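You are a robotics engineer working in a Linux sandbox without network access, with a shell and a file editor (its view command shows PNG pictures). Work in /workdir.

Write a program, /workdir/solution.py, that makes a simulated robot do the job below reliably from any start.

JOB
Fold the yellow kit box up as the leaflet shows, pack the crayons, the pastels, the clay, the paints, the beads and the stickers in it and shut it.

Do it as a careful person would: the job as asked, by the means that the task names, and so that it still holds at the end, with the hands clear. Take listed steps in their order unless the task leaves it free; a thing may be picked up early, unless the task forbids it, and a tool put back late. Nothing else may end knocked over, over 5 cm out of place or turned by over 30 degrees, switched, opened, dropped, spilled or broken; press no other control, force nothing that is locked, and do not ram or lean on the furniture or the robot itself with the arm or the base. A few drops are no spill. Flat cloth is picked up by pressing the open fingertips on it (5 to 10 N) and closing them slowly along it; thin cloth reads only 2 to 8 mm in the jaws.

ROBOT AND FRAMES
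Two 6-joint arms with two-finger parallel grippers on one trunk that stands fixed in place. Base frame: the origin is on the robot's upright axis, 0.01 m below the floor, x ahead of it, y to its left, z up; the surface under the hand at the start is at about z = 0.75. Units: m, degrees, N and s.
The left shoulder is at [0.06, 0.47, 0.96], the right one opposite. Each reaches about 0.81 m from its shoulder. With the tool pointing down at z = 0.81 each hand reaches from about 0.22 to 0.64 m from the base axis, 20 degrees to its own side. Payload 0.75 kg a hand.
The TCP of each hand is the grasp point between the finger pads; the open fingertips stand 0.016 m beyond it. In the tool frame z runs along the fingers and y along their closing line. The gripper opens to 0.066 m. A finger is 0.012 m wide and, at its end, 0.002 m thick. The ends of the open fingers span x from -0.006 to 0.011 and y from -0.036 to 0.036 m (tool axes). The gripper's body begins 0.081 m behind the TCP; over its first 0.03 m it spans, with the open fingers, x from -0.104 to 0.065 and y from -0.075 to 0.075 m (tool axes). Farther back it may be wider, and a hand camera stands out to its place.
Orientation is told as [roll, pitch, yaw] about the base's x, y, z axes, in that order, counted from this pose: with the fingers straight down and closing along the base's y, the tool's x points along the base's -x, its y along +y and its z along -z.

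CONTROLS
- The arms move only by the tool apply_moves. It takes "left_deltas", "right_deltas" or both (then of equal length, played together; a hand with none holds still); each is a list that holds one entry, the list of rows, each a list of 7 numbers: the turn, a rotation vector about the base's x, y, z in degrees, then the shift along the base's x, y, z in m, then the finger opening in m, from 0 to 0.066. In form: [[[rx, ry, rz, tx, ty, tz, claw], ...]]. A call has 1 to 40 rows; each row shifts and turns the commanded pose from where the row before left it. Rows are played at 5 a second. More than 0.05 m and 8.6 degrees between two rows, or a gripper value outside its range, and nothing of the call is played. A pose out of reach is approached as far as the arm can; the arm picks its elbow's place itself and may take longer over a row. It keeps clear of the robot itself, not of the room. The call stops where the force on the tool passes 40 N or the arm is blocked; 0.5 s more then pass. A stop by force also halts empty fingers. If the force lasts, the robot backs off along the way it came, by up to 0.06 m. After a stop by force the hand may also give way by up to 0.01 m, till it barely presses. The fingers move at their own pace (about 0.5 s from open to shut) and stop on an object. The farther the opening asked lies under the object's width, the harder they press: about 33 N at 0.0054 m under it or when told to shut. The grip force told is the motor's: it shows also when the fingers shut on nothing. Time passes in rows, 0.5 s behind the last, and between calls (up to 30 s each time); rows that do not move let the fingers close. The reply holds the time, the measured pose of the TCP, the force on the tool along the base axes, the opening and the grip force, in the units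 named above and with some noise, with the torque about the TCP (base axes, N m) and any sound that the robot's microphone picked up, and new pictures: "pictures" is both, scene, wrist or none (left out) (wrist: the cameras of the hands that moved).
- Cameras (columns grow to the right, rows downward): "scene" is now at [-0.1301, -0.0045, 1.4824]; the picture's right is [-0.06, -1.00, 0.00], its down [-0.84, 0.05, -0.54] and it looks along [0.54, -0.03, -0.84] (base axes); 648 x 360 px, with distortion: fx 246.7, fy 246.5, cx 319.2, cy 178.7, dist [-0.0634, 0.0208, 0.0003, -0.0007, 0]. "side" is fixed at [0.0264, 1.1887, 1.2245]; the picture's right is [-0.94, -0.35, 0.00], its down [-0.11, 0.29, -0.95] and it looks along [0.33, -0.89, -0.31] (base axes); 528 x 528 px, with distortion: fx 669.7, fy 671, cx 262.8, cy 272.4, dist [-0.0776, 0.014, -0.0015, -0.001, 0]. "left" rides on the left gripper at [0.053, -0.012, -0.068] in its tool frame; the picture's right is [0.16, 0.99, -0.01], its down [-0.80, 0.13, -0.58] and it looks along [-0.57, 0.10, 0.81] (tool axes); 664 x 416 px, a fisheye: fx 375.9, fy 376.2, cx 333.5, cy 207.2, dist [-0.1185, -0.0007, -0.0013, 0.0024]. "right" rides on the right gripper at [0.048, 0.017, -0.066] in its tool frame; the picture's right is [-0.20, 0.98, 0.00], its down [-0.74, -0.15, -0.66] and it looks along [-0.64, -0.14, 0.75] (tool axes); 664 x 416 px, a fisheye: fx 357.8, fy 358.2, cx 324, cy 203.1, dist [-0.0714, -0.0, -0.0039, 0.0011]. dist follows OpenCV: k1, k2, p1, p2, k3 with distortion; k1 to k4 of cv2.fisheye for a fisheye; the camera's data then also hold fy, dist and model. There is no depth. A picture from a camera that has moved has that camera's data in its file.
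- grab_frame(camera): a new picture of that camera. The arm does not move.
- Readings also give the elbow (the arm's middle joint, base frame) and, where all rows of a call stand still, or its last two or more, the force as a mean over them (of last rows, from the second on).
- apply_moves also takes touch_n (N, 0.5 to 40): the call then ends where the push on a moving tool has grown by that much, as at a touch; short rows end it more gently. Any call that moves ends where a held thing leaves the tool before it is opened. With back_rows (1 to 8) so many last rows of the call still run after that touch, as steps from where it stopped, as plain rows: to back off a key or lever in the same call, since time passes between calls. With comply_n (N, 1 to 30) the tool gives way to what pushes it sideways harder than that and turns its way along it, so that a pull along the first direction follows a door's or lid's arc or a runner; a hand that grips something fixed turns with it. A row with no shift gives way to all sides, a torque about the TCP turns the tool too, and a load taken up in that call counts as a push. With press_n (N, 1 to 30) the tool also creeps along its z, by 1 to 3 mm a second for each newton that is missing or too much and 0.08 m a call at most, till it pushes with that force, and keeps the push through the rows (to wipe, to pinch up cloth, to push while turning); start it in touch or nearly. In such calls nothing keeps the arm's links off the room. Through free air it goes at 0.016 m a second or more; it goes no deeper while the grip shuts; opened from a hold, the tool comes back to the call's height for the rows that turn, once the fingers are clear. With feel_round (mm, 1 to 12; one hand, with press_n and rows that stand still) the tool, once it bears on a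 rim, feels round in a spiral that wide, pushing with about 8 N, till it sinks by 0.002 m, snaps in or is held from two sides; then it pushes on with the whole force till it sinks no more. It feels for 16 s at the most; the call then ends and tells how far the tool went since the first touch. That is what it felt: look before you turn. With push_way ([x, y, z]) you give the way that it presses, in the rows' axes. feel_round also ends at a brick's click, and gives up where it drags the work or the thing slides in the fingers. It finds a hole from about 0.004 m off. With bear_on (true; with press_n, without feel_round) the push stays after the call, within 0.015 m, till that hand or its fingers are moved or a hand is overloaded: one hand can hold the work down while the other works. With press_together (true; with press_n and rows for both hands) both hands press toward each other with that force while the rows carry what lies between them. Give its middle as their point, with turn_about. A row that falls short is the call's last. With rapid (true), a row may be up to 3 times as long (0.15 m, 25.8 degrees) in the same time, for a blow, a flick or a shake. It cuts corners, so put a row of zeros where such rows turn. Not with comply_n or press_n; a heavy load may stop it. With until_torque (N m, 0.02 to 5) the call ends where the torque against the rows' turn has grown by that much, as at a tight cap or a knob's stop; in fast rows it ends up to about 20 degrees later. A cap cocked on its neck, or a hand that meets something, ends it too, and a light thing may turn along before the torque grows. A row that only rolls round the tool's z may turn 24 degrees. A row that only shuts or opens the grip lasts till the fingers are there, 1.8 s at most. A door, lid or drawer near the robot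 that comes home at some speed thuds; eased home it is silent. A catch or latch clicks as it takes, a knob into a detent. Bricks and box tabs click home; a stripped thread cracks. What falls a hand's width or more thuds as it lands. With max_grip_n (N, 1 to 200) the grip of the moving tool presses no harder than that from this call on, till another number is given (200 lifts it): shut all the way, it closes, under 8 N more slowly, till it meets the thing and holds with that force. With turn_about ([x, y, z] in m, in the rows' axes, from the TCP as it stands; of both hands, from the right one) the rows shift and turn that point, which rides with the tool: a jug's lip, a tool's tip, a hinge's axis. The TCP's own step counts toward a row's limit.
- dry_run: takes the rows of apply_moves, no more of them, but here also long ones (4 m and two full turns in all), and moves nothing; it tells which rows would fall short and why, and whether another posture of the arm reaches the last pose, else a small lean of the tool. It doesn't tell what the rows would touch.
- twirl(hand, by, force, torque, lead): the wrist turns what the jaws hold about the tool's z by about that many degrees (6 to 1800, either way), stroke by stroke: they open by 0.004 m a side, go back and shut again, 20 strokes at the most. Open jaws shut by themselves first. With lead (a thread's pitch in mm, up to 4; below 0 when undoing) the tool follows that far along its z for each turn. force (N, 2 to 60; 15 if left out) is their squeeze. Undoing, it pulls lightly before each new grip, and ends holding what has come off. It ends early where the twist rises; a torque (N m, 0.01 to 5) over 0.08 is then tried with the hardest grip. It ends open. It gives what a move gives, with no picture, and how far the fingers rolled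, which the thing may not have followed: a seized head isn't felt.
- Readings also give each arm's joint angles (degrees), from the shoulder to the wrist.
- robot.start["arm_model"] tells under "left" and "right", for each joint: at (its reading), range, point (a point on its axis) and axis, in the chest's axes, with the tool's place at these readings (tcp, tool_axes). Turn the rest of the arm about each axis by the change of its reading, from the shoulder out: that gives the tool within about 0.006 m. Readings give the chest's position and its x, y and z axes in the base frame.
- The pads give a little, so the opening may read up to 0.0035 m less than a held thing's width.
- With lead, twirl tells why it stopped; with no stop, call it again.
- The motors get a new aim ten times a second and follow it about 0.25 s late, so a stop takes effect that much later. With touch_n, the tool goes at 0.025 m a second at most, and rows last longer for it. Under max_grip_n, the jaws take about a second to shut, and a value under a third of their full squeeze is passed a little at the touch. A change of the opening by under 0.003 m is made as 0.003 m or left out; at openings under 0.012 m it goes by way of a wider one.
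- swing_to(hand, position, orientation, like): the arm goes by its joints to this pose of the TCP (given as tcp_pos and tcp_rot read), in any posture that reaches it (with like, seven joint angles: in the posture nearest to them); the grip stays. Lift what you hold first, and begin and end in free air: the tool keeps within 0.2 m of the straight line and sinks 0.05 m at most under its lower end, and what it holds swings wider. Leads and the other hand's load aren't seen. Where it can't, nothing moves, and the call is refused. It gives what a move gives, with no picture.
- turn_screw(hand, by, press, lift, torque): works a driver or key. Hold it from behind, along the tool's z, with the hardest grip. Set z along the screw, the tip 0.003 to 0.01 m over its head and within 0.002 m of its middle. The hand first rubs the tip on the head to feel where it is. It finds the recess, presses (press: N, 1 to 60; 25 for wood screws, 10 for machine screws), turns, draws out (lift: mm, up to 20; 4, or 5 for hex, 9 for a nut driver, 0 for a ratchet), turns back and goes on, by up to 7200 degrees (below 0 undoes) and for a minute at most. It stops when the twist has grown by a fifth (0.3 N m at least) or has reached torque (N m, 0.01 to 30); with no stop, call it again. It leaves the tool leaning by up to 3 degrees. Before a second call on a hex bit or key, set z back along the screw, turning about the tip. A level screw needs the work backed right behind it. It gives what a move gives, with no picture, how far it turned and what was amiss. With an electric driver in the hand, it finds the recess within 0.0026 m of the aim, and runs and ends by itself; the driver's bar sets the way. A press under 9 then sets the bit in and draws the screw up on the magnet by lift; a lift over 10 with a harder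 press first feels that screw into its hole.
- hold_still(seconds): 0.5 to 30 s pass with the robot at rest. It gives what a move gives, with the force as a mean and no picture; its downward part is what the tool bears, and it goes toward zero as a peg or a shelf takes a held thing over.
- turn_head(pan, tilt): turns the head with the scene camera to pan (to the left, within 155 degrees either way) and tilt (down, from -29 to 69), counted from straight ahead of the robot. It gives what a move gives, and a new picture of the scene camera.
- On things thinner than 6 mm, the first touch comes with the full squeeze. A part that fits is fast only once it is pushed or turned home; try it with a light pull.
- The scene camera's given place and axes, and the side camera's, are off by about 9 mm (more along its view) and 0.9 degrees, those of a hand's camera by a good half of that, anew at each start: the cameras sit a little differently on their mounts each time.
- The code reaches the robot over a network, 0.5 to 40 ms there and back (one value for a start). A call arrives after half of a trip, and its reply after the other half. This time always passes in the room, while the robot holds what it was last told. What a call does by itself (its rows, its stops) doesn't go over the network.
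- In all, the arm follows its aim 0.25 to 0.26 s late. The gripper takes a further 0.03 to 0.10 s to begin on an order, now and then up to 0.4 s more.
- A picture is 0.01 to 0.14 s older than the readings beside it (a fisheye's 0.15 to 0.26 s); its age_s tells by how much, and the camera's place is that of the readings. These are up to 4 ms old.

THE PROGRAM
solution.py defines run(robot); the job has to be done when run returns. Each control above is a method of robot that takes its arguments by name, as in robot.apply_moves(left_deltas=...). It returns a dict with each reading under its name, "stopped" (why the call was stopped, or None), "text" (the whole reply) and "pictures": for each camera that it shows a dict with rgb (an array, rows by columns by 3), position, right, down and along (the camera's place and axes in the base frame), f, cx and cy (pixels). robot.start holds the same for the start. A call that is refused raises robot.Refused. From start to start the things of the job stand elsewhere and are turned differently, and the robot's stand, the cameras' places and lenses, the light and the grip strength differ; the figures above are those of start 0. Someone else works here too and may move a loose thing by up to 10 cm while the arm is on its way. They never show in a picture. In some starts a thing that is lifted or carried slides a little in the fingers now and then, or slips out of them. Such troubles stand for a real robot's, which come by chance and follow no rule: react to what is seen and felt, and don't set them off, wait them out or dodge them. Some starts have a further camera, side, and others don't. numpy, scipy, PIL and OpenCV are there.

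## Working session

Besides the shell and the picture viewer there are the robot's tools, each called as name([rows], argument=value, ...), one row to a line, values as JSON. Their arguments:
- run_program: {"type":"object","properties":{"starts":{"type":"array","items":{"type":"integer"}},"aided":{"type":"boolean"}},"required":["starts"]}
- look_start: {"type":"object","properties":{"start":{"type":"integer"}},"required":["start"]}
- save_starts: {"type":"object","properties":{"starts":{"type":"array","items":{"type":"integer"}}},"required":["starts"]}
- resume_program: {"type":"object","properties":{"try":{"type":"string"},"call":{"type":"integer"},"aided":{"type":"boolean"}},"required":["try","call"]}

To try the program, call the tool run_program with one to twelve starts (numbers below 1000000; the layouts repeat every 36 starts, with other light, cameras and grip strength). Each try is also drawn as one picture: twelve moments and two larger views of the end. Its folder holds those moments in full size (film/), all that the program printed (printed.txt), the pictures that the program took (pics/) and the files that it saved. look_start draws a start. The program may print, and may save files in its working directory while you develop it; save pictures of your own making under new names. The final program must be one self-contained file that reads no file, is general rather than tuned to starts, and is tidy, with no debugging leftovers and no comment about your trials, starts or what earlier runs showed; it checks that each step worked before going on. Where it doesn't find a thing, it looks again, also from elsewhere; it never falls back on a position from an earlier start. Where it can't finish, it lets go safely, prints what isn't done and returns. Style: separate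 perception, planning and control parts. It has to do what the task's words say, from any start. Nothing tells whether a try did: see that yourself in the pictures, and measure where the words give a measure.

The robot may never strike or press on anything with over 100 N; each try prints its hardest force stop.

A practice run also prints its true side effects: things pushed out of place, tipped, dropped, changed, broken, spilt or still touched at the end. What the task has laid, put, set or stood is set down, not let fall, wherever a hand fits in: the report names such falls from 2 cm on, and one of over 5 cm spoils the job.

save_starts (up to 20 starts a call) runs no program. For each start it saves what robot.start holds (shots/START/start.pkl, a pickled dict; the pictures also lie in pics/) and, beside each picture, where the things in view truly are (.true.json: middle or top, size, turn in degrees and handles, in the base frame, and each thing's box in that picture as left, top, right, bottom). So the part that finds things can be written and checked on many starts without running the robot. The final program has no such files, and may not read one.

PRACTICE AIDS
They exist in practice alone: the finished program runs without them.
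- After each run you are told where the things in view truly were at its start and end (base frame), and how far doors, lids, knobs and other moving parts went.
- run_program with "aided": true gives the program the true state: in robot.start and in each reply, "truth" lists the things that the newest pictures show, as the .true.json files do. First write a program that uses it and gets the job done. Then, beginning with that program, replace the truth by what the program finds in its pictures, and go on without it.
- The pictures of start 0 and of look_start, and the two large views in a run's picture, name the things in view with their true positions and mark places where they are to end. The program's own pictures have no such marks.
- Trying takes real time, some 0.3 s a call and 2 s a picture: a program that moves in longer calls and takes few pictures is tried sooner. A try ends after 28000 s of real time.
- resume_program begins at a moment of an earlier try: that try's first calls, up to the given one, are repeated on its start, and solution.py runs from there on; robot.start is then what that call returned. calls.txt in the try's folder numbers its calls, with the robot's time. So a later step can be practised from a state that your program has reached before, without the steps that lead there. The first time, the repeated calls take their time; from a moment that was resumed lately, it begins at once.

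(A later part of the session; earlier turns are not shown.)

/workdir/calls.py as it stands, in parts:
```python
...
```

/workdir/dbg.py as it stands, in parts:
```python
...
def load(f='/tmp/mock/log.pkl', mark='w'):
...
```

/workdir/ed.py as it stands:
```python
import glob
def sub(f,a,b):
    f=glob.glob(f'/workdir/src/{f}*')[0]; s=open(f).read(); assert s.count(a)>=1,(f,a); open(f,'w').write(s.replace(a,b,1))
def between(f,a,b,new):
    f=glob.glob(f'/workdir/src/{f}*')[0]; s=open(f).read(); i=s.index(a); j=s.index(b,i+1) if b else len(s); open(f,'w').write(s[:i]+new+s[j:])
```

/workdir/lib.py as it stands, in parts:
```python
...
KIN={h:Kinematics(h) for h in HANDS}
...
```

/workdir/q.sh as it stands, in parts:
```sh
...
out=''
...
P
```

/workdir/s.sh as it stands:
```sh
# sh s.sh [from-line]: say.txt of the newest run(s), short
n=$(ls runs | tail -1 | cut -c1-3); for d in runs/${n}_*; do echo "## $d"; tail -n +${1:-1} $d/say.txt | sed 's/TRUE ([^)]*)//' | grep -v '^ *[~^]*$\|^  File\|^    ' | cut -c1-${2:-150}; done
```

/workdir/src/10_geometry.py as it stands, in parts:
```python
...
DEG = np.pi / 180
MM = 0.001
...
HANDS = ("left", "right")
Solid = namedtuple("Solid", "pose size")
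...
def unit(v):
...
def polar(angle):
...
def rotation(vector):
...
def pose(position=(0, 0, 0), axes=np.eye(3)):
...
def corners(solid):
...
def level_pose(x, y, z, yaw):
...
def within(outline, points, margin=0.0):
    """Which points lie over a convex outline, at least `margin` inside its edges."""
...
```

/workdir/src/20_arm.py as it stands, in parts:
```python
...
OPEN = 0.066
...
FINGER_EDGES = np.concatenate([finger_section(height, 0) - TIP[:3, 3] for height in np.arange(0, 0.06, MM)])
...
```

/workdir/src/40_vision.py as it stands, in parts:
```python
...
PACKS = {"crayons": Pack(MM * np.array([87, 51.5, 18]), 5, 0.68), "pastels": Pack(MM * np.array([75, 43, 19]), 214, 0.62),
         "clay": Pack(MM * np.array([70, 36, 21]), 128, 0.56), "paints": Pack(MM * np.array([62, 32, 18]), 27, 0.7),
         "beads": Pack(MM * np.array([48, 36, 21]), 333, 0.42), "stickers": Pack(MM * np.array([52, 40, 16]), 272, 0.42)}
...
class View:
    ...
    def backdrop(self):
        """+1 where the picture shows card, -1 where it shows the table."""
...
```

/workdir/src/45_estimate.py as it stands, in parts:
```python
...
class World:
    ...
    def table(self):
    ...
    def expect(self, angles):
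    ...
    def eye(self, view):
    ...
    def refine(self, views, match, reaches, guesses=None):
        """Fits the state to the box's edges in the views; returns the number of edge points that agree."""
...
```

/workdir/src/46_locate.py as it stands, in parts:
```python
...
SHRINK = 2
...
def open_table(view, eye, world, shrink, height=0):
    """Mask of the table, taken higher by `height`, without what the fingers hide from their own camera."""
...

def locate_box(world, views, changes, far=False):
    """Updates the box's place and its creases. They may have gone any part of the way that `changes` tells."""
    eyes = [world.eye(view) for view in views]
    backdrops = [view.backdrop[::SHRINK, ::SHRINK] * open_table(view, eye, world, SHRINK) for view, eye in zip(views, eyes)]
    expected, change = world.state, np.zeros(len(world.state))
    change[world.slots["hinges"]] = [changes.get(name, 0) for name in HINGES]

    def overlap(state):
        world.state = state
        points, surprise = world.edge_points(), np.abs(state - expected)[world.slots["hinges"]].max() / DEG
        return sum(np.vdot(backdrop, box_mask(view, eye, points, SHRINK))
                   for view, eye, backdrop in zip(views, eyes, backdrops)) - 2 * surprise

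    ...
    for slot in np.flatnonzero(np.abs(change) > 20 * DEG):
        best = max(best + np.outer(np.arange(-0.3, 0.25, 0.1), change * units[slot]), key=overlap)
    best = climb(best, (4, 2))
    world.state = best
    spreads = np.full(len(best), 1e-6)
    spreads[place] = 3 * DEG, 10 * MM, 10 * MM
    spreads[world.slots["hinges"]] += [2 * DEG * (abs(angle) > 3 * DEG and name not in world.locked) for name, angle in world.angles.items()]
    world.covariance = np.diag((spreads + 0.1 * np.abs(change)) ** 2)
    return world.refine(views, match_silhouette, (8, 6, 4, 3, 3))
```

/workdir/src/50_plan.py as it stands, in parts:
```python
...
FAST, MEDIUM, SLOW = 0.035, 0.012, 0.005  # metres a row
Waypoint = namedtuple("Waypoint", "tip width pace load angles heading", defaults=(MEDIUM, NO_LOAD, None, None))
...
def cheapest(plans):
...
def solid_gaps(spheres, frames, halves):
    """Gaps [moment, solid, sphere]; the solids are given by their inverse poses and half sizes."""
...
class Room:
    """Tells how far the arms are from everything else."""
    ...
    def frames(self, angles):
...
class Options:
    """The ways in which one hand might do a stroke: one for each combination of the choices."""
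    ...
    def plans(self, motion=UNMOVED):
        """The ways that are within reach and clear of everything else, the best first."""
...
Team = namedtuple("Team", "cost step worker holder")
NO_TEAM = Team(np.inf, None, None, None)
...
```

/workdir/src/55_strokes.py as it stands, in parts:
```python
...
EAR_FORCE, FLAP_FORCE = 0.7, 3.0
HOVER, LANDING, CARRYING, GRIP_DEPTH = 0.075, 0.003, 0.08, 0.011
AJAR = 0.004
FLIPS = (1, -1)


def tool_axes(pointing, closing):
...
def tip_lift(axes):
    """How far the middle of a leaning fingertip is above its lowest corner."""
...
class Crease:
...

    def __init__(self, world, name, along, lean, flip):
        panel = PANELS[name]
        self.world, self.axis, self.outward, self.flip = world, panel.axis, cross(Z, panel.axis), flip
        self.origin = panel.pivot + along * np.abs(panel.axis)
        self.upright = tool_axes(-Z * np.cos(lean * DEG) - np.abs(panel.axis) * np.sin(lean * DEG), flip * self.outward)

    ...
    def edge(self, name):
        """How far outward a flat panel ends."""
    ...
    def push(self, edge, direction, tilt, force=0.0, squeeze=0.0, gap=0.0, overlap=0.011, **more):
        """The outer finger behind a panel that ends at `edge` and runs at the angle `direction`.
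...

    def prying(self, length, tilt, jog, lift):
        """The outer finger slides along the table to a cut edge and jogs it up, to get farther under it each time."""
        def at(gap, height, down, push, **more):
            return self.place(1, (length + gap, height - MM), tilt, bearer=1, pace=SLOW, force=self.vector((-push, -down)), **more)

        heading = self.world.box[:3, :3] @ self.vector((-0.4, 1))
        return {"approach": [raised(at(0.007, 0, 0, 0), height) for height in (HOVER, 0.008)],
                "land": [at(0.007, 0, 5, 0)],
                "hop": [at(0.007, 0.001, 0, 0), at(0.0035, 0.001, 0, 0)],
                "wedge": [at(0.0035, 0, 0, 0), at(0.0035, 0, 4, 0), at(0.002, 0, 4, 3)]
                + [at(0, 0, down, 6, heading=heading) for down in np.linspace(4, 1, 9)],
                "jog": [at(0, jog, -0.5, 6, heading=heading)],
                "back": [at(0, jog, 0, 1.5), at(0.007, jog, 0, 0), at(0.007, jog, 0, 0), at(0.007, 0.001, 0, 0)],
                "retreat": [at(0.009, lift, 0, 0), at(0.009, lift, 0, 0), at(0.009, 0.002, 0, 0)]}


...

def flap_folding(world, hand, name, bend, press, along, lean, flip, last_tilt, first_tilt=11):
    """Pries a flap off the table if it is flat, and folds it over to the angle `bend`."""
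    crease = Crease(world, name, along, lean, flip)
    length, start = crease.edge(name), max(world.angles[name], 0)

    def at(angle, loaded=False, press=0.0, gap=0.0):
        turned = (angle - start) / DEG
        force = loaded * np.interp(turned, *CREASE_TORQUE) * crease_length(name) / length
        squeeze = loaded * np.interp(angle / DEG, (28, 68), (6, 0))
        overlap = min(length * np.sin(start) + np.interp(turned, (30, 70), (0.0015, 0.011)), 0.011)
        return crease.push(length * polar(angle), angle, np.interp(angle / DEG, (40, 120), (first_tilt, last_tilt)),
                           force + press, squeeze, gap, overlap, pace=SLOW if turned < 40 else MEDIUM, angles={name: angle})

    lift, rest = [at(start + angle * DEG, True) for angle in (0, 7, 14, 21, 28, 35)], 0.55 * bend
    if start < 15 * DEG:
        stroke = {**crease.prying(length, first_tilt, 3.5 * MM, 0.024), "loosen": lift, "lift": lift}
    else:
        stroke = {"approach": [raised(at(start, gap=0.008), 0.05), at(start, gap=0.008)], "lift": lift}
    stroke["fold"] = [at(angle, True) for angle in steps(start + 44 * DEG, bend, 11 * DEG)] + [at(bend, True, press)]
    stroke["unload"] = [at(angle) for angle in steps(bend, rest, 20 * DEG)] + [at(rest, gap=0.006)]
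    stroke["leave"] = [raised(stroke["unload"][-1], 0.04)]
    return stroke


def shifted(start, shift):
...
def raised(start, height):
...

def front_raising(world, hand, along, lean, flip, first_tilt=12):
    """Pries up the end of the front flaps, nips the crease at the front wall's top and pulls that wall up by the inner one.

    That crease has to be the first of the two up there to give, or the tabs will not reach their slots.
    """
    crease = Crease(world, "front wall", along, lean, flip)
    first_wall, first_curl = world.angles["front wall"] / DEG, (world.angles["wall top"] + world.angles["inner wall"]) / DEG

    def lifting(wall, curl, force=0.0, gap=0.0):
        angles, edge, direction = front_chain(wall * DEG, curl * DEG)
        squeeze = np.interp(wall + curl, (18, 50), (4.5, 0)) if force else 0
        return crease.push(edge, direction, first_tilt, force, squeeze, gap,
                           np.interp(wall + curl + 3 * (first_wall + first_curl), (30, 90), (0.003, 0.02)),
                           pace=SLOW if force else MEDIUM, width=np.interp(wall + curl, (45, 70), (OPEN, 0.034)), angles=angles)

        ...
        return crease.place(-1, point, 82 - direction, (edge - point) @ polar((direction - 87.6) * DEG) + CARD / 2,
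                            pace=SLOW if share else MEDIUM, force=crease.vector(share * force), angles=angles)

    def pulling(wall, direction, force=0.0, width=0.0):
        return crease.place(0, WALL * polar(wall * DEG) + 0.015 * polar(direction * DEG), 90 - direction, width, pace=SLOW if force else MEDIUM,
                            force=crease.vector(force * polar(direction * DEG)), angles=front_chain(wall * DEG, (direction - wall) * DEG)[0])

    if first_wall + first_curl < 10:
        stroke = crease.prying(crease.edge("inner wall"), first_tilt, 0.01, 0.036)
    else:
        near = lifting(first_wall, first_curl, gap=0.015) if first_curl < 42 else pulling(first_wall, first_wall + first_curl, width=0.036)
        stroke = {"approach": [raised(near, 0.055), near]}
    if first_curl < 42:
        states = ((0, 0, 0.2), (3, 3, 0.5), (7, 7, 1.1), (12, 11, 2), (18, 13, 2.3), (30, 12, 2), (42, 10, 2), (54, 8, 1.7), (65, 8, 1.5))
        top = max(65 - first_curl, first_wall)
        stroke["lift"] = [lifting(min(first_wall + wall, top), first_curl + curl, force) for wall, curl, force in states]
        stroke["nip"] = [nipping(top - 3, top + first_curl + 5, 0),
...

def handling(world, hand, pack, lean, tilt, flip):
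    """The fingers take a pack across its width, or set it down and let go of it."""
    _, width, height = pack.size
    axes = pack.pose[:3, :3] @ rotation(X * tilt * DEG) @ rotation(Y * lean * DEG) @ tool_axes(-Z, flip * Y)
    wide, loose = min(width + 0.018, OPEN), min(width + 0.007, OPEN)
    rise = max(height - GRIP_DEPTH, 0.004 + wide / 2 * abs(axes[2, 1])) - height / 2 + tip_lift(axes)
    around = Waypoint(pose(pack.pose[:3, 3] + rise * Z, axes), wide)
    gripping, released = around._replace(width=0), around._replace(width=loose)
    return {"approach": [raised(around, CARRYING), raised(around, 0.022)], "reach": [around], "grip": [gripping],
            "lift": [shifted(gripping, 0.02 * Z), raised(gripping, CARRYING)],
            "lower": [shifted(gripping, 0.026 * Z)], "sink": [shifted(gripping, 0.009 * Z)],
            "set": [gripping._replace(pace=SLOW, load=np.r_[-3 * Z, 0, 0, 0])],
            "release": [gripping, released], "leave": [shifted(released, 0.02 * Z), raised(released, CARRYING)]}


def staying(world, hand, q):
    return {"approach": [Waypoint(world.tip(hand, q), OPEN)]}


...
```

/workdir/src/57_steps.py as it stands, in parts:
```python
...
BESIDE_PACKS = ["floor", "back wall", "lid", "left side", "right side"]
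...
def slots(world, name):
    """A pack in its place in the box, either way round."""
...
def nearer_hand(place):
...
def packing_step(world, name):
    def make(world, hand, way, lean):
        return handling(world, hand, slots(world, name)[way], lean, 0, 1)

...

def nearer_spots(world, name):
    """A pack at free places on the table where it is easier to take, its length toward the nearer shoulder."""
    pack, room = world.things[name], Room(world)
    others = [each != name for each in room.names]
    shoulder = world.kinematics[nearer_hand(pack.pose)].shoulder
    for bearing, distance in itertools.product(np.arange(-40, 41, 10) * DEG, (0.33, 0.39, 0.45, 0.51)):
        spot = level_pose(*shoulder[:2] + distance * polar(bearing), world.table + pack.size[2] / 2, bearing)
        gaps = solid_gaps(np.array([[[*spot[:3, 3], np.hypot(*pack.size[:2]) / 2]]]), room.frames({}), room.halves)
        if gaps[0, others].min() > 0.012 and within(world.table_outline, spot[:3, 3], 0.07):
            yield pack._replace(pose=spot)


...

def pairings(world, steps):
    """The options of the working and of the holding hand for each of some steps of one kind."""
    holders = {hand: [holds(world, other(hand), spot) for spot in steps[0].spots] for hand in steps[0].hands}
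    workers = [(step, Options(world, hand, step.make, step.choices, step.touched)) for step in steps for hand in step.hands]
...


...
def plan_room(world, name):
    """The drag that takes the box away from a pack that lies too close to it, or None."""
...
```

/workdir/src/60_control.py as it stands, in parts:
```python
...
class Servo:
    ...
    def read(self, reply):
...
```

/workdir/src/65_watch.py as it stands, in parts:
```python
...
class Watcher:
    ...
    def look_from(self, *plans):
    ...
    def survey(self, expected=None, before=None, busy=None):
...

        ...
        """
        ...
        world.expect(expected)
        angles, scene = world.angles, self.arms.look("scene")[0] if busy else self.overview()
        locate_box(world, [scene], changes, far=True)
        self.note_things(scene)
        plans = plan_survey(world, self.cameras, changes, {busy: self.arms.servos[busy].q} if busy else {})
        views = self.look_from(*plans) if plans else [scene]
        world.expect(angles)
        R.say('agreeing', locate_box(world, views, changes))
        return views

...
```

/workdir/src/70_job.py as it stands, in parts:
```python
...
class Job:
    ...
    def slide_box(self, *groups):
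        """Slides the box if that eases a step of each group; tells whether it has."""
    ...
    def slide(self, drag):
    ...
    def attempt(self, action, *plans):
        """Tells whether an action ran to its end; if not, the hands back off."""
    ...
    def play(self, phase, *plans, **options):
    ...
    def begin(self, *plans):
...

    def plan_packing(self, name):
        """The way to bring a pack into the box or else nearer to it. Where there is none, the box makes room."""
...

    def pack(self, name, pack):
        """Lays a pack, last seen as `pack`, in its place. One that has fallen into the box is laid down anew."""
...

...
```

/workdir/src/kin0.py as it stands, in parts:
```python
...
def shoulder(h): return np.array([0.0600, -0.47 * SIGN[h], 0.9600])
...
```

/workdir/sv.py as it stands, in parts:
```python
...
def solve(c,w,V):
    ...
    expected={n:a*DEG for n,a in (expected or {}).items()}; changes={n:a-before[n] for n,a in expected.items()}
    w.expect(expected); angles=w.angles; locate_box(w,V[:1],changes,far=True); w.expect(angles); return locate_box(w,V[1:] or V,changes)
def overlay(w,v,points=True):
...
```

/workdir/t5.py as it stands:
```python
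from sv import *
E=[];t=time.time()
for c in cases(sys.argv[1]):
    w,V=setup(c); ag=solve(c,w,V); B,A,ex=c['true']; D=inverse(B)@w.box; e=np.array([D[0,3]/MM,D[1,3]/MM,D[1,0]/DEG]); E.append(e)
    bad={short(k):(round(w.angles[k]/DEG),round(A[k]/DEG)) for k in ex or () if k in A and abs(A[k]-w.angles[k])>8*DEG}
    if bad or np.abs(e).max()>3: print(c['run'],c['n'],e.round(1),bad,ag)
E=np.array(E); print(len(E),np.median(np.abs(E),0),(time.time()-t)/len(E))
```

```bash
cd /workdir && cp -r src src_bak_067 && python3 - <<'E'
from ed import *
sub('46','''def locate_box(world, views, changes, far=False):
    """Updates the box's place and its creases. They may have gone any part of the way that `changes` tells."""
    eyes = [world.eye(view) for view in views]
    backdrops = [view.backdrop[::SHRINK, ::SHRINK] * open_table(view, eye, world, SHRINK) for view, eye in zip(views, eyes)]
''','''def locate_box(world, changes, scene, *close):
    """Updates the box's place and its creases. They may have gone any part of the way that `changes` tells.

    The head's view alone is searched widely; close views are taken to be near the mark already.
    """
    views = [scene, *close]
    eyes = [world.eye(view) for view in views]
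    backdrops = [view.backdrop[::SHRINK, ::SHRINK] * open_table(view, eye, world, SHRINK) for view, eye in zip(views, eyes)]
    backdrops[0] *= 1 + 2 * len(close)
''')
sub('46','    if far:\n','    if not close:\n')
sub('46','world.refine(views, match_silhouette','world.refine(close or views, match_silhouette')
sub('65','locate_box(world, [scene], changes, far=True)','locate_box(world, changes, scene)')
sub('65','''        views = self.look_from(*plans) if plans else [scene]
''','''        views = self.look_from(*plans) if plans else []
''')
sub('65','locate_box(world, views, changes)','locate_box(world, changes, scene, *views)')
s=open('sv.py').read().replace("locate_box(w,V[:1],changes,far=True); w.expect(angles); return locate_box(w,V[1:] or V,changes)","locate_box(w,changes,V[0]); w.expect(angles); return locate_box(w,changes,*V)"); open('sv.py','w').write(s)
# pry
sub('55','''        squeeze = loaded * np.interp(angle / DEG, (28, 68), (6, 0))
''','''        squeeze = loaded * np.interp(angle / DEG, (22, 68), (7, 0))
        tilt = np.interp(angle / DEG, (0, 8, 20, 40, 120), (PRY_TILT + 4, 22, 22, PRY_TILT, last_tilt))
''')
sub('55','''        return crease.push(length * polar(angle), angle, np.interp(angle / DEG, (40, 120), (first_tilt, last_tilt)),
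                           force + press, squeeze, gap, overlap, pace=SLOW if turned < 40 else MEDIUM, angles={name: angle})''','''        return crease.push(length * polar(angle), angle, tilt, force + press, squeeze, gap, overlap,
                           pace=SLOW if turned < 40 else MEDIUM, angles={name: angle})''')
sub('55','last_tilt, first_tilt=11):\n    """Pries a flap off the table if it is flat, and folds it over to the angle `bend`."""','''last_tilt):
    """Pries a flap off the table if it is flat, and folds it over to the angle `bend`.

    While the flap is low, the finger slants so much that the edge cannot slide off it.
    """''')
sub('55','crease.prying(length, first_tilt, 3.5 * MM, 0.024)','crease.prying(length, 3.5 * MM, 0.024)')
sub('55','def prying(self, length, tilt, jog, lift):','def prying(self, length, jog, lift):')
sub('55','(length + gap, height - MM), tilt, bearer=1','(length + gap, height - MM), PRY_TILT, bearer=1')
sub('55','along, lean, flip, first_tilt=12):','along, lean, flip):')
sub('55','crease.push(edge, direction, first_tilt, force','crease.push(edge, direction, PRY_TILT, force')
sub('55','crease.edge("inner wall"), first_tilt, 0.01','crease.edge("inner wall"), 0.01')
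sub('55','AJAR = 0.004\n','AJAR = 0.004\nPRY_TILT = 11\n')
E
grep -n first_tilt src/5*.py; python3 sv.py 066_start22:406 066_start56:484 066_start56:405;  python3 t5.py '066_*'; cat t4.py
```

```text
066_start22:406 {'rlw': (-2, nan)}
066_start56:484 {'rlw': (-5, nan)}
066_start56:405 {'rlw': (-5, nan)}
066_start22 115 [ 1.6 -0.7 -0.3] {'rbe': (-12, -30)} [143, 201]
066_start22 206 [ 1.8  0.1 -0.2] {'wt': (71, 82)} [266, 176]
066_start32 204 [ 1.5  4.2 -0.1] {} [206, 222]
066_start32 222 [ 1.3  4.6 -0.1] {} [220, 225]
066_start32 239 [ 1.2  5.3 -0.1] {} [232, 229]
066_start32 256 [ 1.   5.2 -0.1] {} [231, 230]
066_start41 123 [0.2 3.  0.3] {} [177, 70]
066_start41 647 [ 1.  -3.8  0.5] {} [107]
066_start48 198 [ 1.7  1.2 -0.2] {'wt': (45, 54), 'iw': (52, 30)} [257, 160]
066_start48 221 [ 2.3  1.9 -0.2] {'wt': (56, 82), 'iw': (114, 97)} [218, 274]
066_start66 149 [0.3 0.5 0.4] {'rfe': (88, 78)} [223, 150]
145 [1.0152 0.6662 0.1993] 0.42868195073357945
from dbg import *
for f in sorted(glob.glob('runs/06[124]*/log.pkl')):
    M=pickle.load(open(f,'rb'))['marks']
    for mark,k in (('s',1),('f2',4)):
        if mark not in M: continue
        w=load(f,mark); o=[]
        for st in FOLDING[k]:
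            t=best_team(w,pairings(w,[st])); o.append('%.1f %s'%(t.cost,t.worker and list(t.worker.make.keywords.values())[2:]))
        print(f[5:16],mark,*o,end=' | ')
    print()
```

```bash
cd /workdir && for s in 2 50; do n=$(grep "mark w" runs/066_start$s/say.txt | sed 's/\[\([0-9]*\)\].*/\1/'); echo "== $s from $n"; sh q.sh 066_start$s $n | cut -c1-130 | tail -32; done
```

```text
== 2 from 409

409 seen err 0.3 0.3 0.0 rbe=98/92 rlw=103/102
409 == mark w t 951.8
409 plan dragging l 0.06 [right side,0.05,0,-1]
421 seen err 2.0 -0.5 0.2 lf=46/52 rbe=98/92
426 pack crayons err [0.3 -1.1 0.9] turn -0 w 48 in box [167.4 -376.6 7.4]
426 plan handling l 0.69 [0,24,1]
432 FAILED the fingers have missed the pack
439 pack crayons err [1.9 -0.8 0.6] turn 1 w 46 in box [192.5 -376.5 7.4]
439 plan handling l 1.06 [0,24,1]
446 FAILED the fingers have missed the pack
453 pack crayons err [10.3 -1.4 -0.4] turn 1 w 40 in box [209.4 -375.1 7.4]
453 plan handling l 1.80 [0,-24,1]
459 FAILED the fingers have missed the pack
468 seen err 1.3 -0.3 0.0 lf=44/52
478 pack crayons False True
485 seen err 1.4 -0.6 0.2 lf=43/52
495 pack crayons False True
502 seen err 1.3 -0.6 0.2 lf=42/52
512 pack crayons False True
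519 seen err 1.2 -0.9 0.1 lf=41/52
529 pack crayons False True
536 seen err 0.9 -0.5 0.1 lf=42/52
546 pack crayons False True
553 seen err 1.1 -0.8 -0.0 lf=42/52
563 pack crayons False True
570 seen err 1.2 -0.5 0.1 lf=42/52
580 pack crayons False True
580 Traceback run:2441 experiment:2499 pack_box:2352 pack:2338 Failure(the crayons cannot be brought into the box)
== 50 from 433
433 seen err 0.9 -1.4 0.2 rlw=98/102
433 == mark w t 942.7
433 plan dragging l 0.05 [right side,0,0,-1]
446 seen err 0.7 -0.4 0.0
454 pack crayons err [-0.4 0.6 1.8] turn 0 w 51 in box [29. -454.5 7. ]
454 plan handling l 0.80 [12,0,-1]
474 pack crayons err [0. 1.2 2.1] turn 1 w 52 in box [-46.7 -30.7 10. ]
479 pack clay err [-0.3 0.8 1.1] turn -0 w 35 in box [-104.2 -391.7 9. ]
479 plan handling l 0.06 [0,0,1]
499 pack clay err [-0.2 1.3 1. ] turn 1 w 35 in box [9.6 -43.3 12. ]
504 pack stickers err [-1.1 0.5 1.3] turn 1 w 42 in box [-203.6 -425.3 7. ]
504 plan handling l 0.10 [-12,0,-1]
525 pack stickers err [0. 2.2 1.3] turn -0 w 42 in box [-2.2 52.6 10. ]
530 pack pastels err [-0.6 0.8 1.9] turn 1 w 45 in box [-252.9 389.6 8. ]
530 plan handling r 0.13 [0,-24,1]
538 FAILED the fingers have missed the pack
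545 pack pastels err [-1.4 0.9 1.9] turn 1 w 45 in box [-273.2 386.9 8. ]
545 plan handling r 0.26 [0,-24,1]
553 FAILED the fingers have missed the pack
560 pack pastels err [-1.6 0.2 1.9] turn 1 w 45 in box [-286.4 383.7 8. ]
560 plan handling r 0.40 [0,-24,1]
568 FAILED the fingers have missed the pack
575 pack pastels err [-1.4 1.3 1.9] turn 1 w 45 in box [-300.6 381.6 8. ]
575 plan handling r 0.72 [0,-24,1]
582 FAILED the fingers have missed the pack
589 pack pastels err [-0.4 1. 1.8] turn 1 w 44 in box [-319.8 377.9 8. ]
594 pack pastels err [-0.3 1.1 1.8] turn 1 w 44 in box [-319.8 377.9 8. ]
599 pack pastels err [0. 1.3 1.8] turn 1 w 45 in box [-319.8 377.9 8. ]
604 pack pastels err [-0.6 1.1 1.8] turn 1 w 44 in box [-319.8 377.9 8. ]
609 pack pastels err [-0.3 1.2 1.9] turn 1 w 45 in box [-319.8 377.9 8. ]
614 pack pastels err [-0.1 1.2 1.8] turn 1 w 45 in box [-319.8 377.9 8. ]
614 Traceback run:2441 experiment:2499 pack_box:2352 pack:2338 Failure(the pastels cannot be brought into the box)
```

```bash
cd /workdir && python3 calls.py 066_start50 531 540 right; python3 calls.py 066_start2 427 434 left; grep -h "plan handling" -A1 runs/06[016]*/say.txt runs/059*/say.txt | grep -v "^--" | paste - - | sed 's/.*handling//' | awk '{print $1,$3,$4,$5,$6,$7,$8,$9}' | cut -c1-60 | sed 's/\[[0-9]*\] \(pack\|FAILED\|!\)/\1/' | sort | uniq -c | sort -k3 | head -70
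```

```text
531 r t 1151.6 f+ [-226.8  393.6   80.3] f- [-283.2  382.9  106.1] miss [-2.5 -0.5 -3.6] w 62.9 g 0
532 r t 1152.9 f+ [-222.2  393.    21.9] f- [-278.6  382.1   47.5] miss [ 2.1 -1.3 -4.1] w 62.9 g 0
533 r t 1153.8 f+ [-225.3  391.5   26.4] f- [-281.5  380.6   52.3] miss [-1.  -2.7  0.5] w 62.9 g 0
534 r t 1154.7 f+ [-225.9  394.4   26.5] f- [-282.2  383.6   52.4] miss [-1.6  0.2  0.7] w 62.9 g 0
535 r t 1155.7 f+ [-223.1  394.3   24.3] f- [-279.6  383.3   49.7] miss [ 1.1  0.1 -1.8] w 62.9 g 0
536 r t 1156.6 f+ [-226.1  394.2   26.9] f- [-282.5  383.4   52.6] miss [-1.9  0.   0.9] w 62.9 g 0
537 r t 1157.7 f+ [-226.9  393.8    6.9] f- [-283.8  382.7   32.8] miss [-2.9 -0.5  3. ] w 63.5 g 1
538 r t 1164.6 f+ [-249.3  390.6   14. ] f- [-269.5  386.6   23.5] miss [-7.  -0.2  2. ] w 22.6 g 10
539 r t 1167.1 f+ [-249.3  390.6   14. ] f- [-269.5  386.6   23.5] miss [-7.  -0.2  2. ] w 22.6 g 8
540 r t 1169.7 f+ [-244.2  392.3   79.7] f- [-278.5  385.5   95.9] miss [-2.   0.3 -1. ] w 38.6 g 0
427 l t 1006.2 f+ [ 197.6 -375.4  107.9] f- [ 137.6 -376.    80.9] miss [ 0.6 -0.1 -2.9] w 65.8 g 0
428 l t 1007.5 f+ [ 195.3 -375.4   50.4] f- [ 135.1 -375.9   23.9] miss [-1.8 -0.1 -2.1] w 65.8 g 0
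429 l t 1008.5 f+ [ 196.8 -375.4   51. ] f- [ 136.7 -376.1   24.2] miss [-0.2 -0.1 -1.7] w 65.8 g 0
430 l t 1009.4 f+ [ 197.9 -375.6   52. ] f- [ 138.  -376.3   24.7] miss [ 1.  -0.3 -0.9] w 65.8 g 0
431 l t 1010.6 f+ [ 196.6 -374.6   29.9] f- [ 136.4 -375.3    3.3] miss [-0.5  0.7 -0.7] w 65.8 g 0
432 l t 1015.7 f+ [ 166.8 -374.8   15.4] f- [ 166.8 -374.8   15.4] miss [-0.2  0.8 -1.9] w 0.0 g 9
433 l t 1018.3 f+ [ 166.8 -374.8   15.4] f- [ 166.8 -374.8   15.4] miss [-0.2  0.8 -1.9] w 0.0 g 9
434 l t 1020.8 f+ [ 176.4 -375.    85.4] f- [ 161.8 -375.3   78.9] miss [ 2.3 -0.3 -3.2] w 16.0 g 0
      1 l [-12, 0, -1] pack beads False
      2 l [-12, 0, -1] pack paints err
      2 r [-12, 0, -1] pack paints err
      1 r [-12, 0, -1] pack pastels err
      1 l [-12, 0, -1] pack stickers err
      1 l [-12, 0, 1] pack crayons err
      1 l [-12, 0, 1] pack paints err
      1 l [-12, 0, 1] pack pastels err
      1 r [-24, 0, -1] pack clay err
      1 r [-24, 0, -1] pack crayons err
      1 l [-24, 0, 1] pack beads err
      1 r [-24, 0, 1] pack crayons err
      1 l [-24, 0, 1] pack stickers err
      1 r [-24, 12, -1] pack stickers err
      1 l [0, -24, 1] FAILED the fingers
      4 r [0, -24, 1] FAILED the fingers
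      2 r [0, 0, -1] pack beads err
      2 l [0, 0, -1] pack crayons err
      1 r [0, 0, 1] pack beads err
      2 l [0, 0, 1] pack clay err
      1 r [0, 0, 1] pack pastels err
      1 r [0, 0, 1] pack stickers err
      2 l [0, 24, 1] FAILED the fingers
      1 l [12, 0, -1] ! stopped in
      1 r [12, 0, -1] pack clay err
      1 l [12, 0, -1] pack crayons err
      1 l [12, 0, -1] pack pastels err
      1 l [12, 0, -1] pack stickers err
      1 l [12, 0, 1] pack stickers err
      1 r [24, 0, -1] pack clay err
      1 r [24, 0, -1] pack crayons err
      1 r [24, 0, 1] pack clay err
      1 l [36, 0, -1] pack pastels err
```

```bash
cd /workdir; cat mock.py dbg.py; grep -n "def truth" -A12 dev.py; ls shots | tr '\n' ' '
```

```text
# python3 mock.py [start] : dry-runs solution.py on an ideal robot (no contacts), prints say.txt tail
import os; os.environ['OMP_NUM_THREADS']='1'
import sys,pickle,json,numpy as np
from dev import shot,truth
G={'MOCK':1}; exec(compile(open('solution.py').read(),'solution.py','exec'),G); globals().update({k:v for k,v in G.items() if not k.startswith('__')})
i=int(sys.argv[1]) if len(sys.argv)>1 else 0
class Mock:
    class Refused(Exception): pass
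    def __init__(s,i):
        s.start=shot(i); s.start['truth']=list(truth(i).values()); s.k={h:Kinematics(h) for h in HANDS}; s.t=0; s.pics=0; s.calls=0
        s.q={h:s.k[h].read_joints(s.start) for h in HANDS}; s.cmd={h:Servo(s.k[h],s.start).command for h in HANDS}; s.w={h:OPEN for h in HANDS}
        M=pickle.loads(G['base64'].b64decode(G['SAVED'])) if 'SAVED' in G else {}
        for h,d in M.get('servo',{}).items(): s.q[h]=d['q']; s.cmd[h]=d['command']; s.w[h]=d['width']
    def reply(s):
        r=dict(s.start,pictures={},stopped=None,text='time',time_s=s.t); s.calls+=1
        for h in HANDS:
            T=s.k[h].forward(s.q[h]); m=s.k[h].mirror
            r[h+'_tcp_pos']=T[:3,3]; r[h+'_tcp_rot']=Rotation.from_matrix(T[:3,:3]@TOOL_DOWN).as_euler('xyz',degrees=True)
            r[h+'_joint angles']=np.insert(s.q[h]*[m,1,1,m,1,m]/DEG,2,0); r[h+'_width']=s.w[h]; r[h+'_mean force']=np.zeros(3)
        return r
    def apply_moves(s,**kw):
        for h in HANDS:
            if h+'_deltas' not in kw: continue
            rows=np.array(kw[h+'_deltas'][0]); assert len(rows)<=40
            for d in rows:
                assert 0<=d[6]<=.066
                s.cmd[h]=pose(s.cmd[h][:3,3]+d[3:6],rotation(d[:3]*DEG)@s.cmd[h][:3,:3]); s.w[h]=d[6]
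                qc=s.k[h].solve(s.cmd[h],s.q[h]); q=qc
                for _ in range(4): q=qc+SAG_PER_LOAD*s.k[h].gravity_load(q)
                s.q[h]=q
        s.t+=len(rows)*.2+.5
        return s.reply()
    def hold_still(s,seconds): s.t+=seconds; return s.reply()
    def turn_head(s,**kw): return dict(s.reply(),pictures={'scene':s.start['pictures']['scene']})
    def grab_frame(s,camera): s.pics+=1; return dict(stopped=None,text='taken',truth=s.start['truth'],pictures={camera:s.start['pictures'][camera]})
G['World'].refine=lambda s,views,*a,**k:[999]*len(views); G['align_to_blank']=lambda v,e:e
G['locate_box']=lambda *a,**k:[999]
G['Arms'].land=lambda s,goals:goals and s.move({h:[g] for h,g in goals.items()},rest=6)
G['find_pack_near']=lambda v,w,n,near=None:near; G['Job'].is_holding=lambda s,p:True
G['find_packs']=lambda v,w,names:{n:Solid(level_pose(*t['centre'][:2],w.table+PACKS[n].size[2]/2,(t.get('turn',t.get('yaw'))+90*(t['size'][1]>t['size'][0]))*DEG),PACKS[n].size) for n,t in truth(i).items() if n in names}
_n=G['Arms'].note
def note(s,r): s.clicks+=1; return _n(s,r)
G['Arms'].note=note; G['OVERSHOOT']=1
m=Mock(i); os.makedirs(f'/tmp/mock{i}',exist_ok=True); os.chdir(f'/tmp/mock{i}'); G['run'](m)
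t=open('say.txt').read(); print('ERROR '+t[-400:] if 'Traceback' in t or 'Error' in t or 'Failure' in t else 'ok','time %.0f calls %d pics %d'%(m.t,m.calls,m.pics))
from lib import *
def load(f='/tmp/mock/log.pkl', mark='w'):
    M=pickle.load(open(f,'rb'))['marks'][mark]; w=World(KIN); w.state,w.covariance,w.mounts=M['world']; w.things={k:Solid(*v) for k,v in M['things'].items()}; w.table_outline=M.get('outline',w.table_outline); return w
def explain(o, n=8):
    joints,costs=o.reach(UNMOVED)
    for k in np.argsort(costs)[:n]:
        d,pts,first=o.drafts[k],o.waypoints[k],o.firsts[k]; part=slice(first,first+len(pts))
        sp=o.room.spheres(o.hand,o.tips[part],joints[part],[p.width for p in pts]); fr=np.array([o.room.frames(p.angles or {}) for p in pts])
        g=solid_gaps(sp,fr,o.room.halves); g[:,[x in o.touched for x in o.room.names],:FINGER_SPHERES]=np.inf; i=np.unravel_index(np.argmin(g),g.shape)
        print({a:b for a,b in d.make.keywords.items() if a not in('pack','q','target')},'%.2f'%costs[k],'gap %.1f'%(g[i]/MM),i[0],o.room.names[i[1]],i[2],'q',np.round(joints[first]/DEG))
18:def truth(i):
19-    T={}
20-    for f in glob.glob(f'/workdir/shots/{i%36}/pics/*.true.json'):
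21-        for t in json.load(open(f))['things']: T[t['name']]=t
22-    return T
23-LOC={'right front ear':(.1215,-.1173),'right side':(.1215,0),'right lid wing':(.1115,.2316),'right back ear':(.1214,.1165),'lid':(0,.2283),'back wall':(0,.1166),'front wall':(0,-.1166),'wall top':(0,-.145),'inner wall':(0,-.173),'left front ear':(-.1215,-.1173),'left side':(-.1215,0),'left back ear':(-.1214,.1165),'left lid wing':(-.1115,.2316),'lid flap':(0,.3354)}
24-def true_box(T):
25-    if isinstance(T,list): T={t['name']:t for t in T}
26-    A=[(0,0)];B=[T['yellow kit box']['centre'][:2]]
27-    for n,l in LOC.items():
28-        t=T.get('yellow kit box '+n)
29-        if t: A.append(l);B.append(t['centre'][:2])
30-    A=np.array(A);B=np.array(B);a=A-A.mean(0);b=B-B.mean(0)
0 1 10 11 12 13 14 15 16 17 18 19 2 20 21 22 23 24 25 26 27 28 29 3 30 31 32 33 34 35 36 37 38 39 4 40 41 42 43 44 45 46 47 48 49 5 50 51 52 53 54 55 56 57 58 59 6 7 8 9 
```

```bash
cd /workdir && cat > t6.py <<'E'
# take costs of all packs at all saved starts (box out of the way)
from dbg import *
w=load('runs/066_start48/log.pkl','w'); 
for h in HANDS: w.state[w.slots[h+' joints']]=0; w.state[w.slots[h+' base']]=0
def T(i):
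    D={}
    for f in glob.glob(f'/workdir/shots/{i}/pics/*.true.json'):
        for t in json.load(open(f))['things']: D[t['name']]=t
    return D
def packs(i):
    D=T(i); z=D['crayons']['centre'][2]-D['crayons']['size'][2]/2; w.state[w.slots['box']]=0,0,np.pi,3,0,z
    w.things={n:Solid(level_pose(*t['centre'][:2],z+PACKS[n].size[2]/2,(t.get('turn',t.get('yaw'))+90*(t['size'][1]>t['size'][0]))*DEG),PACKS[n].size) for n,t in D.items() if n in PACKS}
if __name__=='__main__':
  P=[];bad=set()
  for i in range(60):
    packs(i)
    for n,p in w.things.items():
        def c(tilts,leans=(-36,-24,-12,0,12,24,36)): return min([pl.cost for h in HANDS for pl in Options(w,h,handling,dict(pack=[p],lean=leans,tilt=tilts,flip=FLIPS),[n]).plans()],default=np.inf)
        c0=c((0,)); P.append(p.pose[:2,3]); d=p.pose[:2,3]-KIN[nearer_hand(p.pose)].shoulder[:2]
        if c0>4: bad.add(i); print(i,n,p.pose[:2,3],'r %.2f off %.0f'%(np.linalg.norm(d),np.arccos(abs(unit(d)@p.pose[:2,0]))/DEG),'%.1f %.1f'%(c0,c((-10,10))))
  P=np.array(P); print(len(bad),P.min(0),P.max(0)); print(sorted({k for i in range(60) for k in T(i) if 'yellow' not in k}))
E
python3 t6.py
```

```text
2 crayons [0.263 0.439] r 0.21 off 85 4.2 1.3
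4 pastels [ 0.637 -0.304] r 0.60 off 82 inf 0.5
5 stickers [ 0.411 -0.358] r 0.37 off 53 inf 1.7
13 paints [ 0.679 -0.338] r 0.63 off 70 inf 1.2
14 pastels [ 0.654 -0.35 ] r 0.61 off 87 inf 0.6
14 beads [ 0.631 -0.115] r 0.67 off 70 inf inf
20 paints [ 0.651 -0.174] r 0.66 off 88 inf inf
21 crayons [0.661 0.37 ] r 0.61 off 86 inf 0.7
22 paints [0.242 0.55 ] r 0.20 off 88 inf 1.6
26 crayons [0.619 0.227] r 0.61 off 82 inf 0.7
32 clay [0.713 0.405] r 0.66 off 68 inf inf
35 clay [0.695 0.432] r 0.64 off 63 inf 1.0
38 crayons [0.263 0.439] r 0.21 off 85 4.2 1.3
40 pastels [ 0.637 -0.304] r 0.60 off 82 inf 0.5
41 stickers [ 0.411 -0.359] r 0.37 off 53 inf 1.7
49 paints [ 0.679 -0.338] r 0.63 off 70 inf 1.2
50 pastels [ 0.654 -0.35 ] r 0.61 off 87 inf 0.6
50 beads [ 0.631 -0.115] r 0.67 off 70 inf inf
56 paints [ 0.651 -0.174] r 0.66 off 88 inf inf
57 crayons [0.661 0.37 ] r 0.61 off 86 inf 0.7
58 paints [0.242 0.55 ] r 0.20 off 88 inf 1.6
19 [ 0.239 -0.574] [0.714 0.55 ]
['beads', 'clay', 'crayons', 'paints', 'pastels', 'stickers']
```

```bash
cd /workdir && python3 - <<'E'
from ed import *
between('55','def handling(','def staying(','''def handling(world, hand, pack, lean, flip):
    """The fingers take a pack across its width, or set it down and let go of it."""
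    _, width, height = pack.size
    axes = pack.pose[:3, :3] @ rotation(Y * lean * DEG) @ tool_axes(-Z, flip * Y)
    wide, loose = min(width + 0.018, OPEN), min(width + 0.007, OPEN)
    rise = max(height - GRIP_DEPTH, 0.004) - height / 2 + tip_lift(axes)
    around = Waypoint(pose(pack.pose[:3, 3] + rise * Z, axes), wide)
    gripping, released = around._replace(width=0), around._replace(width=loose)
    return {"approach": [raised(around, CARRYING), raised(around, 0.022)], "reach": [around], "grip": [gripping],
            "lift": [shifted(gripping, 0.02 * Z), raised(gripping, CARRYING)],
            "lower": [shifted(gripping, 0.026 * Z)], "sink": [shifted(gripping, 0.009 * Z)],
            "set": [gripping._replace(pace=SLOW, load=np.r_[-3 * Z, 0, 0, 0])],
            "release": [gripping, released], "leave": [shifted(released, 0.02 * Z), raised(released, CARRYING)]}


def raking(world, hand, pack, heading, lean, flip):
    """Both fingertips go down behind a pack and slide it over the table."""
    turn = rotation(Z * heading * DEG)
    axes, ahead = turn @ rotation(Y * lean * DEG) @ tool_axes(-Z, flip * Y), turn[:, 0]
    fingers, body = FINGER_EDGES @ axes.T + (0.005 + tip_lift(axes)) * Z, corners(pack) - pack.pose[:3, 3]
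    behind = np.min(body @ ahead) - np.max(fingers[fingers[:, 2] < pack.size[2]] @ ahead)
    touching = Waypoint(pose(pack.pose[:3, 3] + behind * ahead + (0.005 + tip_lift(axes) - pack.size[2] / 2) * Z, axes), 0.024)
    first, last = shifted(touching, -0.008 * ahead), shifted(touching, RAKE * ahead)
    return {"approach": [raised(first, CARRYING), raised(first, 0.025)], "rake": [first, last],
            "leave": [shifted(last, -0.006 * ahead), raised(last, CARRYING)]}


''')
sub('55','HOVER, LANDING, CARRYING, GRIP_DEPTH = 0.075, 0.003, 0.08, 0.011','HOVER, LANDING, CARRYING, GRIP_DEPTH, RAKE = 0.075, 0.003, 0.08, 0.011, 0.09')
between('57','def nearer_spots(','def pairings(','''def is_free(world, name, spot):
    """Whether a pack has room to lie at a spot of the table."""
    room = Room(world)
    gaps = solid_gaps(np.array([[[*spot.pose[:3, 3], np.hypot(*spot.size[:2]) / 2]]]), room.frames({}), room.halves)
    return gaps[0, [each != name for each in room.names]].min() > 0.008 and within(world.table_outline, spot.pose[:3, 3], 0.05)


def nearer_spots(world, name):
    """A pack at free places on the table where it is easier to take, its length toward the nearer shoulder."""
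    pack = world.things[name]
    shoulder = world.kinematics[nearer_hand(pack.pose)].shoulder
    spots = [pack._replace(pose=level_pose(*shoulder[:2] + distance * polar(bearing), world.table + pack.size[2] / 2, bearing))
             for bearing in np.arange(-40, 41, 10) * DEG for distance in (0.33, 0.39, 0.45, 0.51)]
    return [spot for spot in spots if is_free(world, name, spot)]


def plan_transfer(world, name, goals):
    """The easiest way to take a pack and, with the same grasp, to set it down at one of the goals."""
    grasps, teams = dict(lean=(-36, -24, -12, 0, 12, 24, 36), flip=FLIPS), [NO_TEAM]
    touched = [name, *BESIDE_PACKS]
    for hand in HANDS:
        for take in Options(world, hand, handling, dict(pack=[world.things[name]], **grasps), touched).plans()[:8]:
            grasp = {key: [take.make.keywords[key]] for key in grasps}
            teams += [Team(take.cost + put.cost, None, take, put)
                      for put in Options(world, hand, handling, dict(pack=goals, **grasp), touched).plans()]
    return cheapest(teams)


def plan_rake(world, name):
    """The stroke that slides a pack which cannot be taken to a free spot, at a handier distance if it can, or None."""
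    pack, plans = world.things[name], []
    for hand, heading in itertools.product(HANDS, range(0, 360, 20)):
        spot = pack._replace(pose=pose((*RAKE * polar(heading * DEG), 0)) @ pack.pose)
        if is_free(world, name, spot):
            stretch = abs(np.linalg.norm(spot.pose[:2, 3] - world.kinematics[hand].shoulder[:2]) - 0.42)
            choices = dict(pack=[pack], heading=[heading], lean=range(-24, 49, 12), flip=FLIPS)
            plans += [plan._replace(cost=plan.cost + 30 * stretch) for plan in Options(world, hand, raking, choices, [name]).plans()]
    return cheapest(plans)


''')
between('70','    def plan_packing(','    def pack(','''    def rake(self, plan):
        self.begin(plan)
        self.play("rake", plan)
        self.play("leave", plan)

    def plan_packing(self, name):
        """The way to bring a pack into the box or else nearer to it. Where there is none, the box or the pack is slid."""
        world = self.world
        team = plan_transfer(world, name, slots(world, name))
        if team is NO_TEAM and not self.slide_box([packing_step(world, name)]):
            team = plan_transfer(world, name, nearer_spots(world, name))
            rake = team is NO_TEAM and plan_rake(world, name)
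            if rake:
                self.attempt(self.rake, rake)
            elif team is NO_TEAM:
                self.slide(plan_room(world, name))
        return team

''')
sub('57','slots(world, name)[way], lean, 0, 1)','slots(world, name)[way], lean, 1)')
E
grep -n "def within" -A10 src/10_geometry.py
n=$(grep "mark p" runs/066_start41/say.txt | sed 's/\[\([0-9]*\)\].*/\1/'); sh q.sh 066_start41 $n | cut -c1-150 | head -24; n=$(grep "mark p" runs/066_start48/say.txt | sed 's/\[\([0-9]*\)\].*/\1/'); sh q.sh 066_start48 $n | cut -c1-150 | head -24
```

```text
105:def within(outline, points, margin=0.0):
106-    """Which points lie over a convex outline, at least `margin` inside its edges."""
107-    inwards = cross(Z, unit(np.roll(outline, -1, 0) - outline))
108-    inwards *= np.sign(np.sum(inwards * (outline.mean(0) - outline), 1))[:, None]
109-    return np.all(points @ inwards.T - np.sum(inwards * outline, 1) > margin, -1)
110-
111-

616 pack stickers err [0.1 1.9 1.7] turn 0 w 39 in box [-3.5 57.4 9.2]
616 == mark p t 1317.0
616 plan lid_lifti r 0.09 [left lid wing,0.025,35,1] l 0.76 [0.03,30,1]
634 seen err 0.2 -1.0 -0.1 bw=14/12
634 plan lid_swing r 0.30 [-0.02,0,-1,45] l 0.81 [0.03,30,1]
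647 seen err 1.1 -4.3 0.5 bw=84/90 l=74/67 rlw=104/96
655 hold l at [0.4 -67.5 79.5] miss [0.4 1.7 11.7] push [-2.2 7.9 -11.8] F [5 -15 13] w 30
656 hold TRUE bw=86.2 fw=89.8 iw=98.7 l=80.0 lbe=89.3 lf=89.2 rbe=89.3 wt=80.4
659 ! stopped in row 5 (left hand): FORCE at 44 N (the readings are from aft
659 FAILED stopped in row 5 (left hand): the force on the tool passed its limit at 44 N (th
666 seen err 1.5 0.0 0.7 wt=80/91 iw=100/88 bw=85/86 l=82/80 rlw=104/96 lbe=97/89
666 plan lid_press l 0.07 [10,0,0] r 0.00 [array([0.3,0.1,1.4,0. ,1.5,0. ])]
673 ! stopped in row 17 (left hand): FORCE at 43 N (the readings are from af
673 FAILED stopped in row 17 (left hand): the force on the tool passed its limit at 43 N (t
680 seen err 0.6 -1.2 0.1 wt=80/92 iw=100/88 bw=85/86 l=83/80 rlw=104/96 lbe=97/89
680 plan lid_press l 0.07 [10,0,0] r 0.00 [array([0.3,0.1,1.4,0. ,1.5,0. ])]
685 ! stopped in row 17 (left hand): FORCE at 44 N (the readings are from af
685 FAILED stopped in row 17 (left hand): the force on the tool passed its limit at 44 N (t
692 seen err 1.0 -1.5 0.9 wt=80/93 iw=100/87 bw=83/86 l=83/80 rlw=104/96 lbe=97/89
692 plan lid_press l 0.07 [10,0,0] r 0.00 [array([0.3,0.1,1.4,0. ,1.5,0. ])]
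697 ! stopped in row 17 (left hand): FORCE at 40 N (the readings are from af
697 FAILED stopped in row 17 (left hand): the force on the tool passed its limit at 40 N (t
704 seen err 1.6 -1.2 0.9 wt=80/93 iw=100/86 bw=83/86 l=83/80 rlw=104/96 lbe=97/89

645 pack stickers err [-0.9 -0.2 0.9] turn 1 w 41 in box [-4.3 53.2 10.2]
645 == mark p t 1458.9
645 plan lid_lifti r 0.07 [left lid wing,0.025,35,1] l 1.09 [0.03,30,1]
664 seen err 0.8 -0.1 0.2 bw=14/nan
664 plan lid_swing r 0.28 [-0.02,0,-1,45] l 1.11 [0.03,30,1]
678 seen err 1.4 -1.3 -0.5 bw=87/90 l=72/67 lbe=84/90
686 hold l at [-0.3 -70.3 67.1] miss [-0.3 -1. -1.4] push [-0. 3.6 -0.6] F [4 -10 3] w 28
687 hold TRUE bw=87.6 fw=89.5 iw=97.8 lbe=89.4 lf=92.6 lfe=89.6 rbe=90.2 wt=81.2 |pressed -3.3
698 seen err 1.5 -1.5 -0.1 bw=85/88 l=89/94
698 plan lid_press l 0.07 [10,0,0] r 0.00 [array([0.3,0.1,1.4,0. ,1.5,0. ])] |pressed -1.5
712 seen err 1.1 -1.1 0.2 bw=85/88 l=92/94
712 == mark l t 1627.1
```

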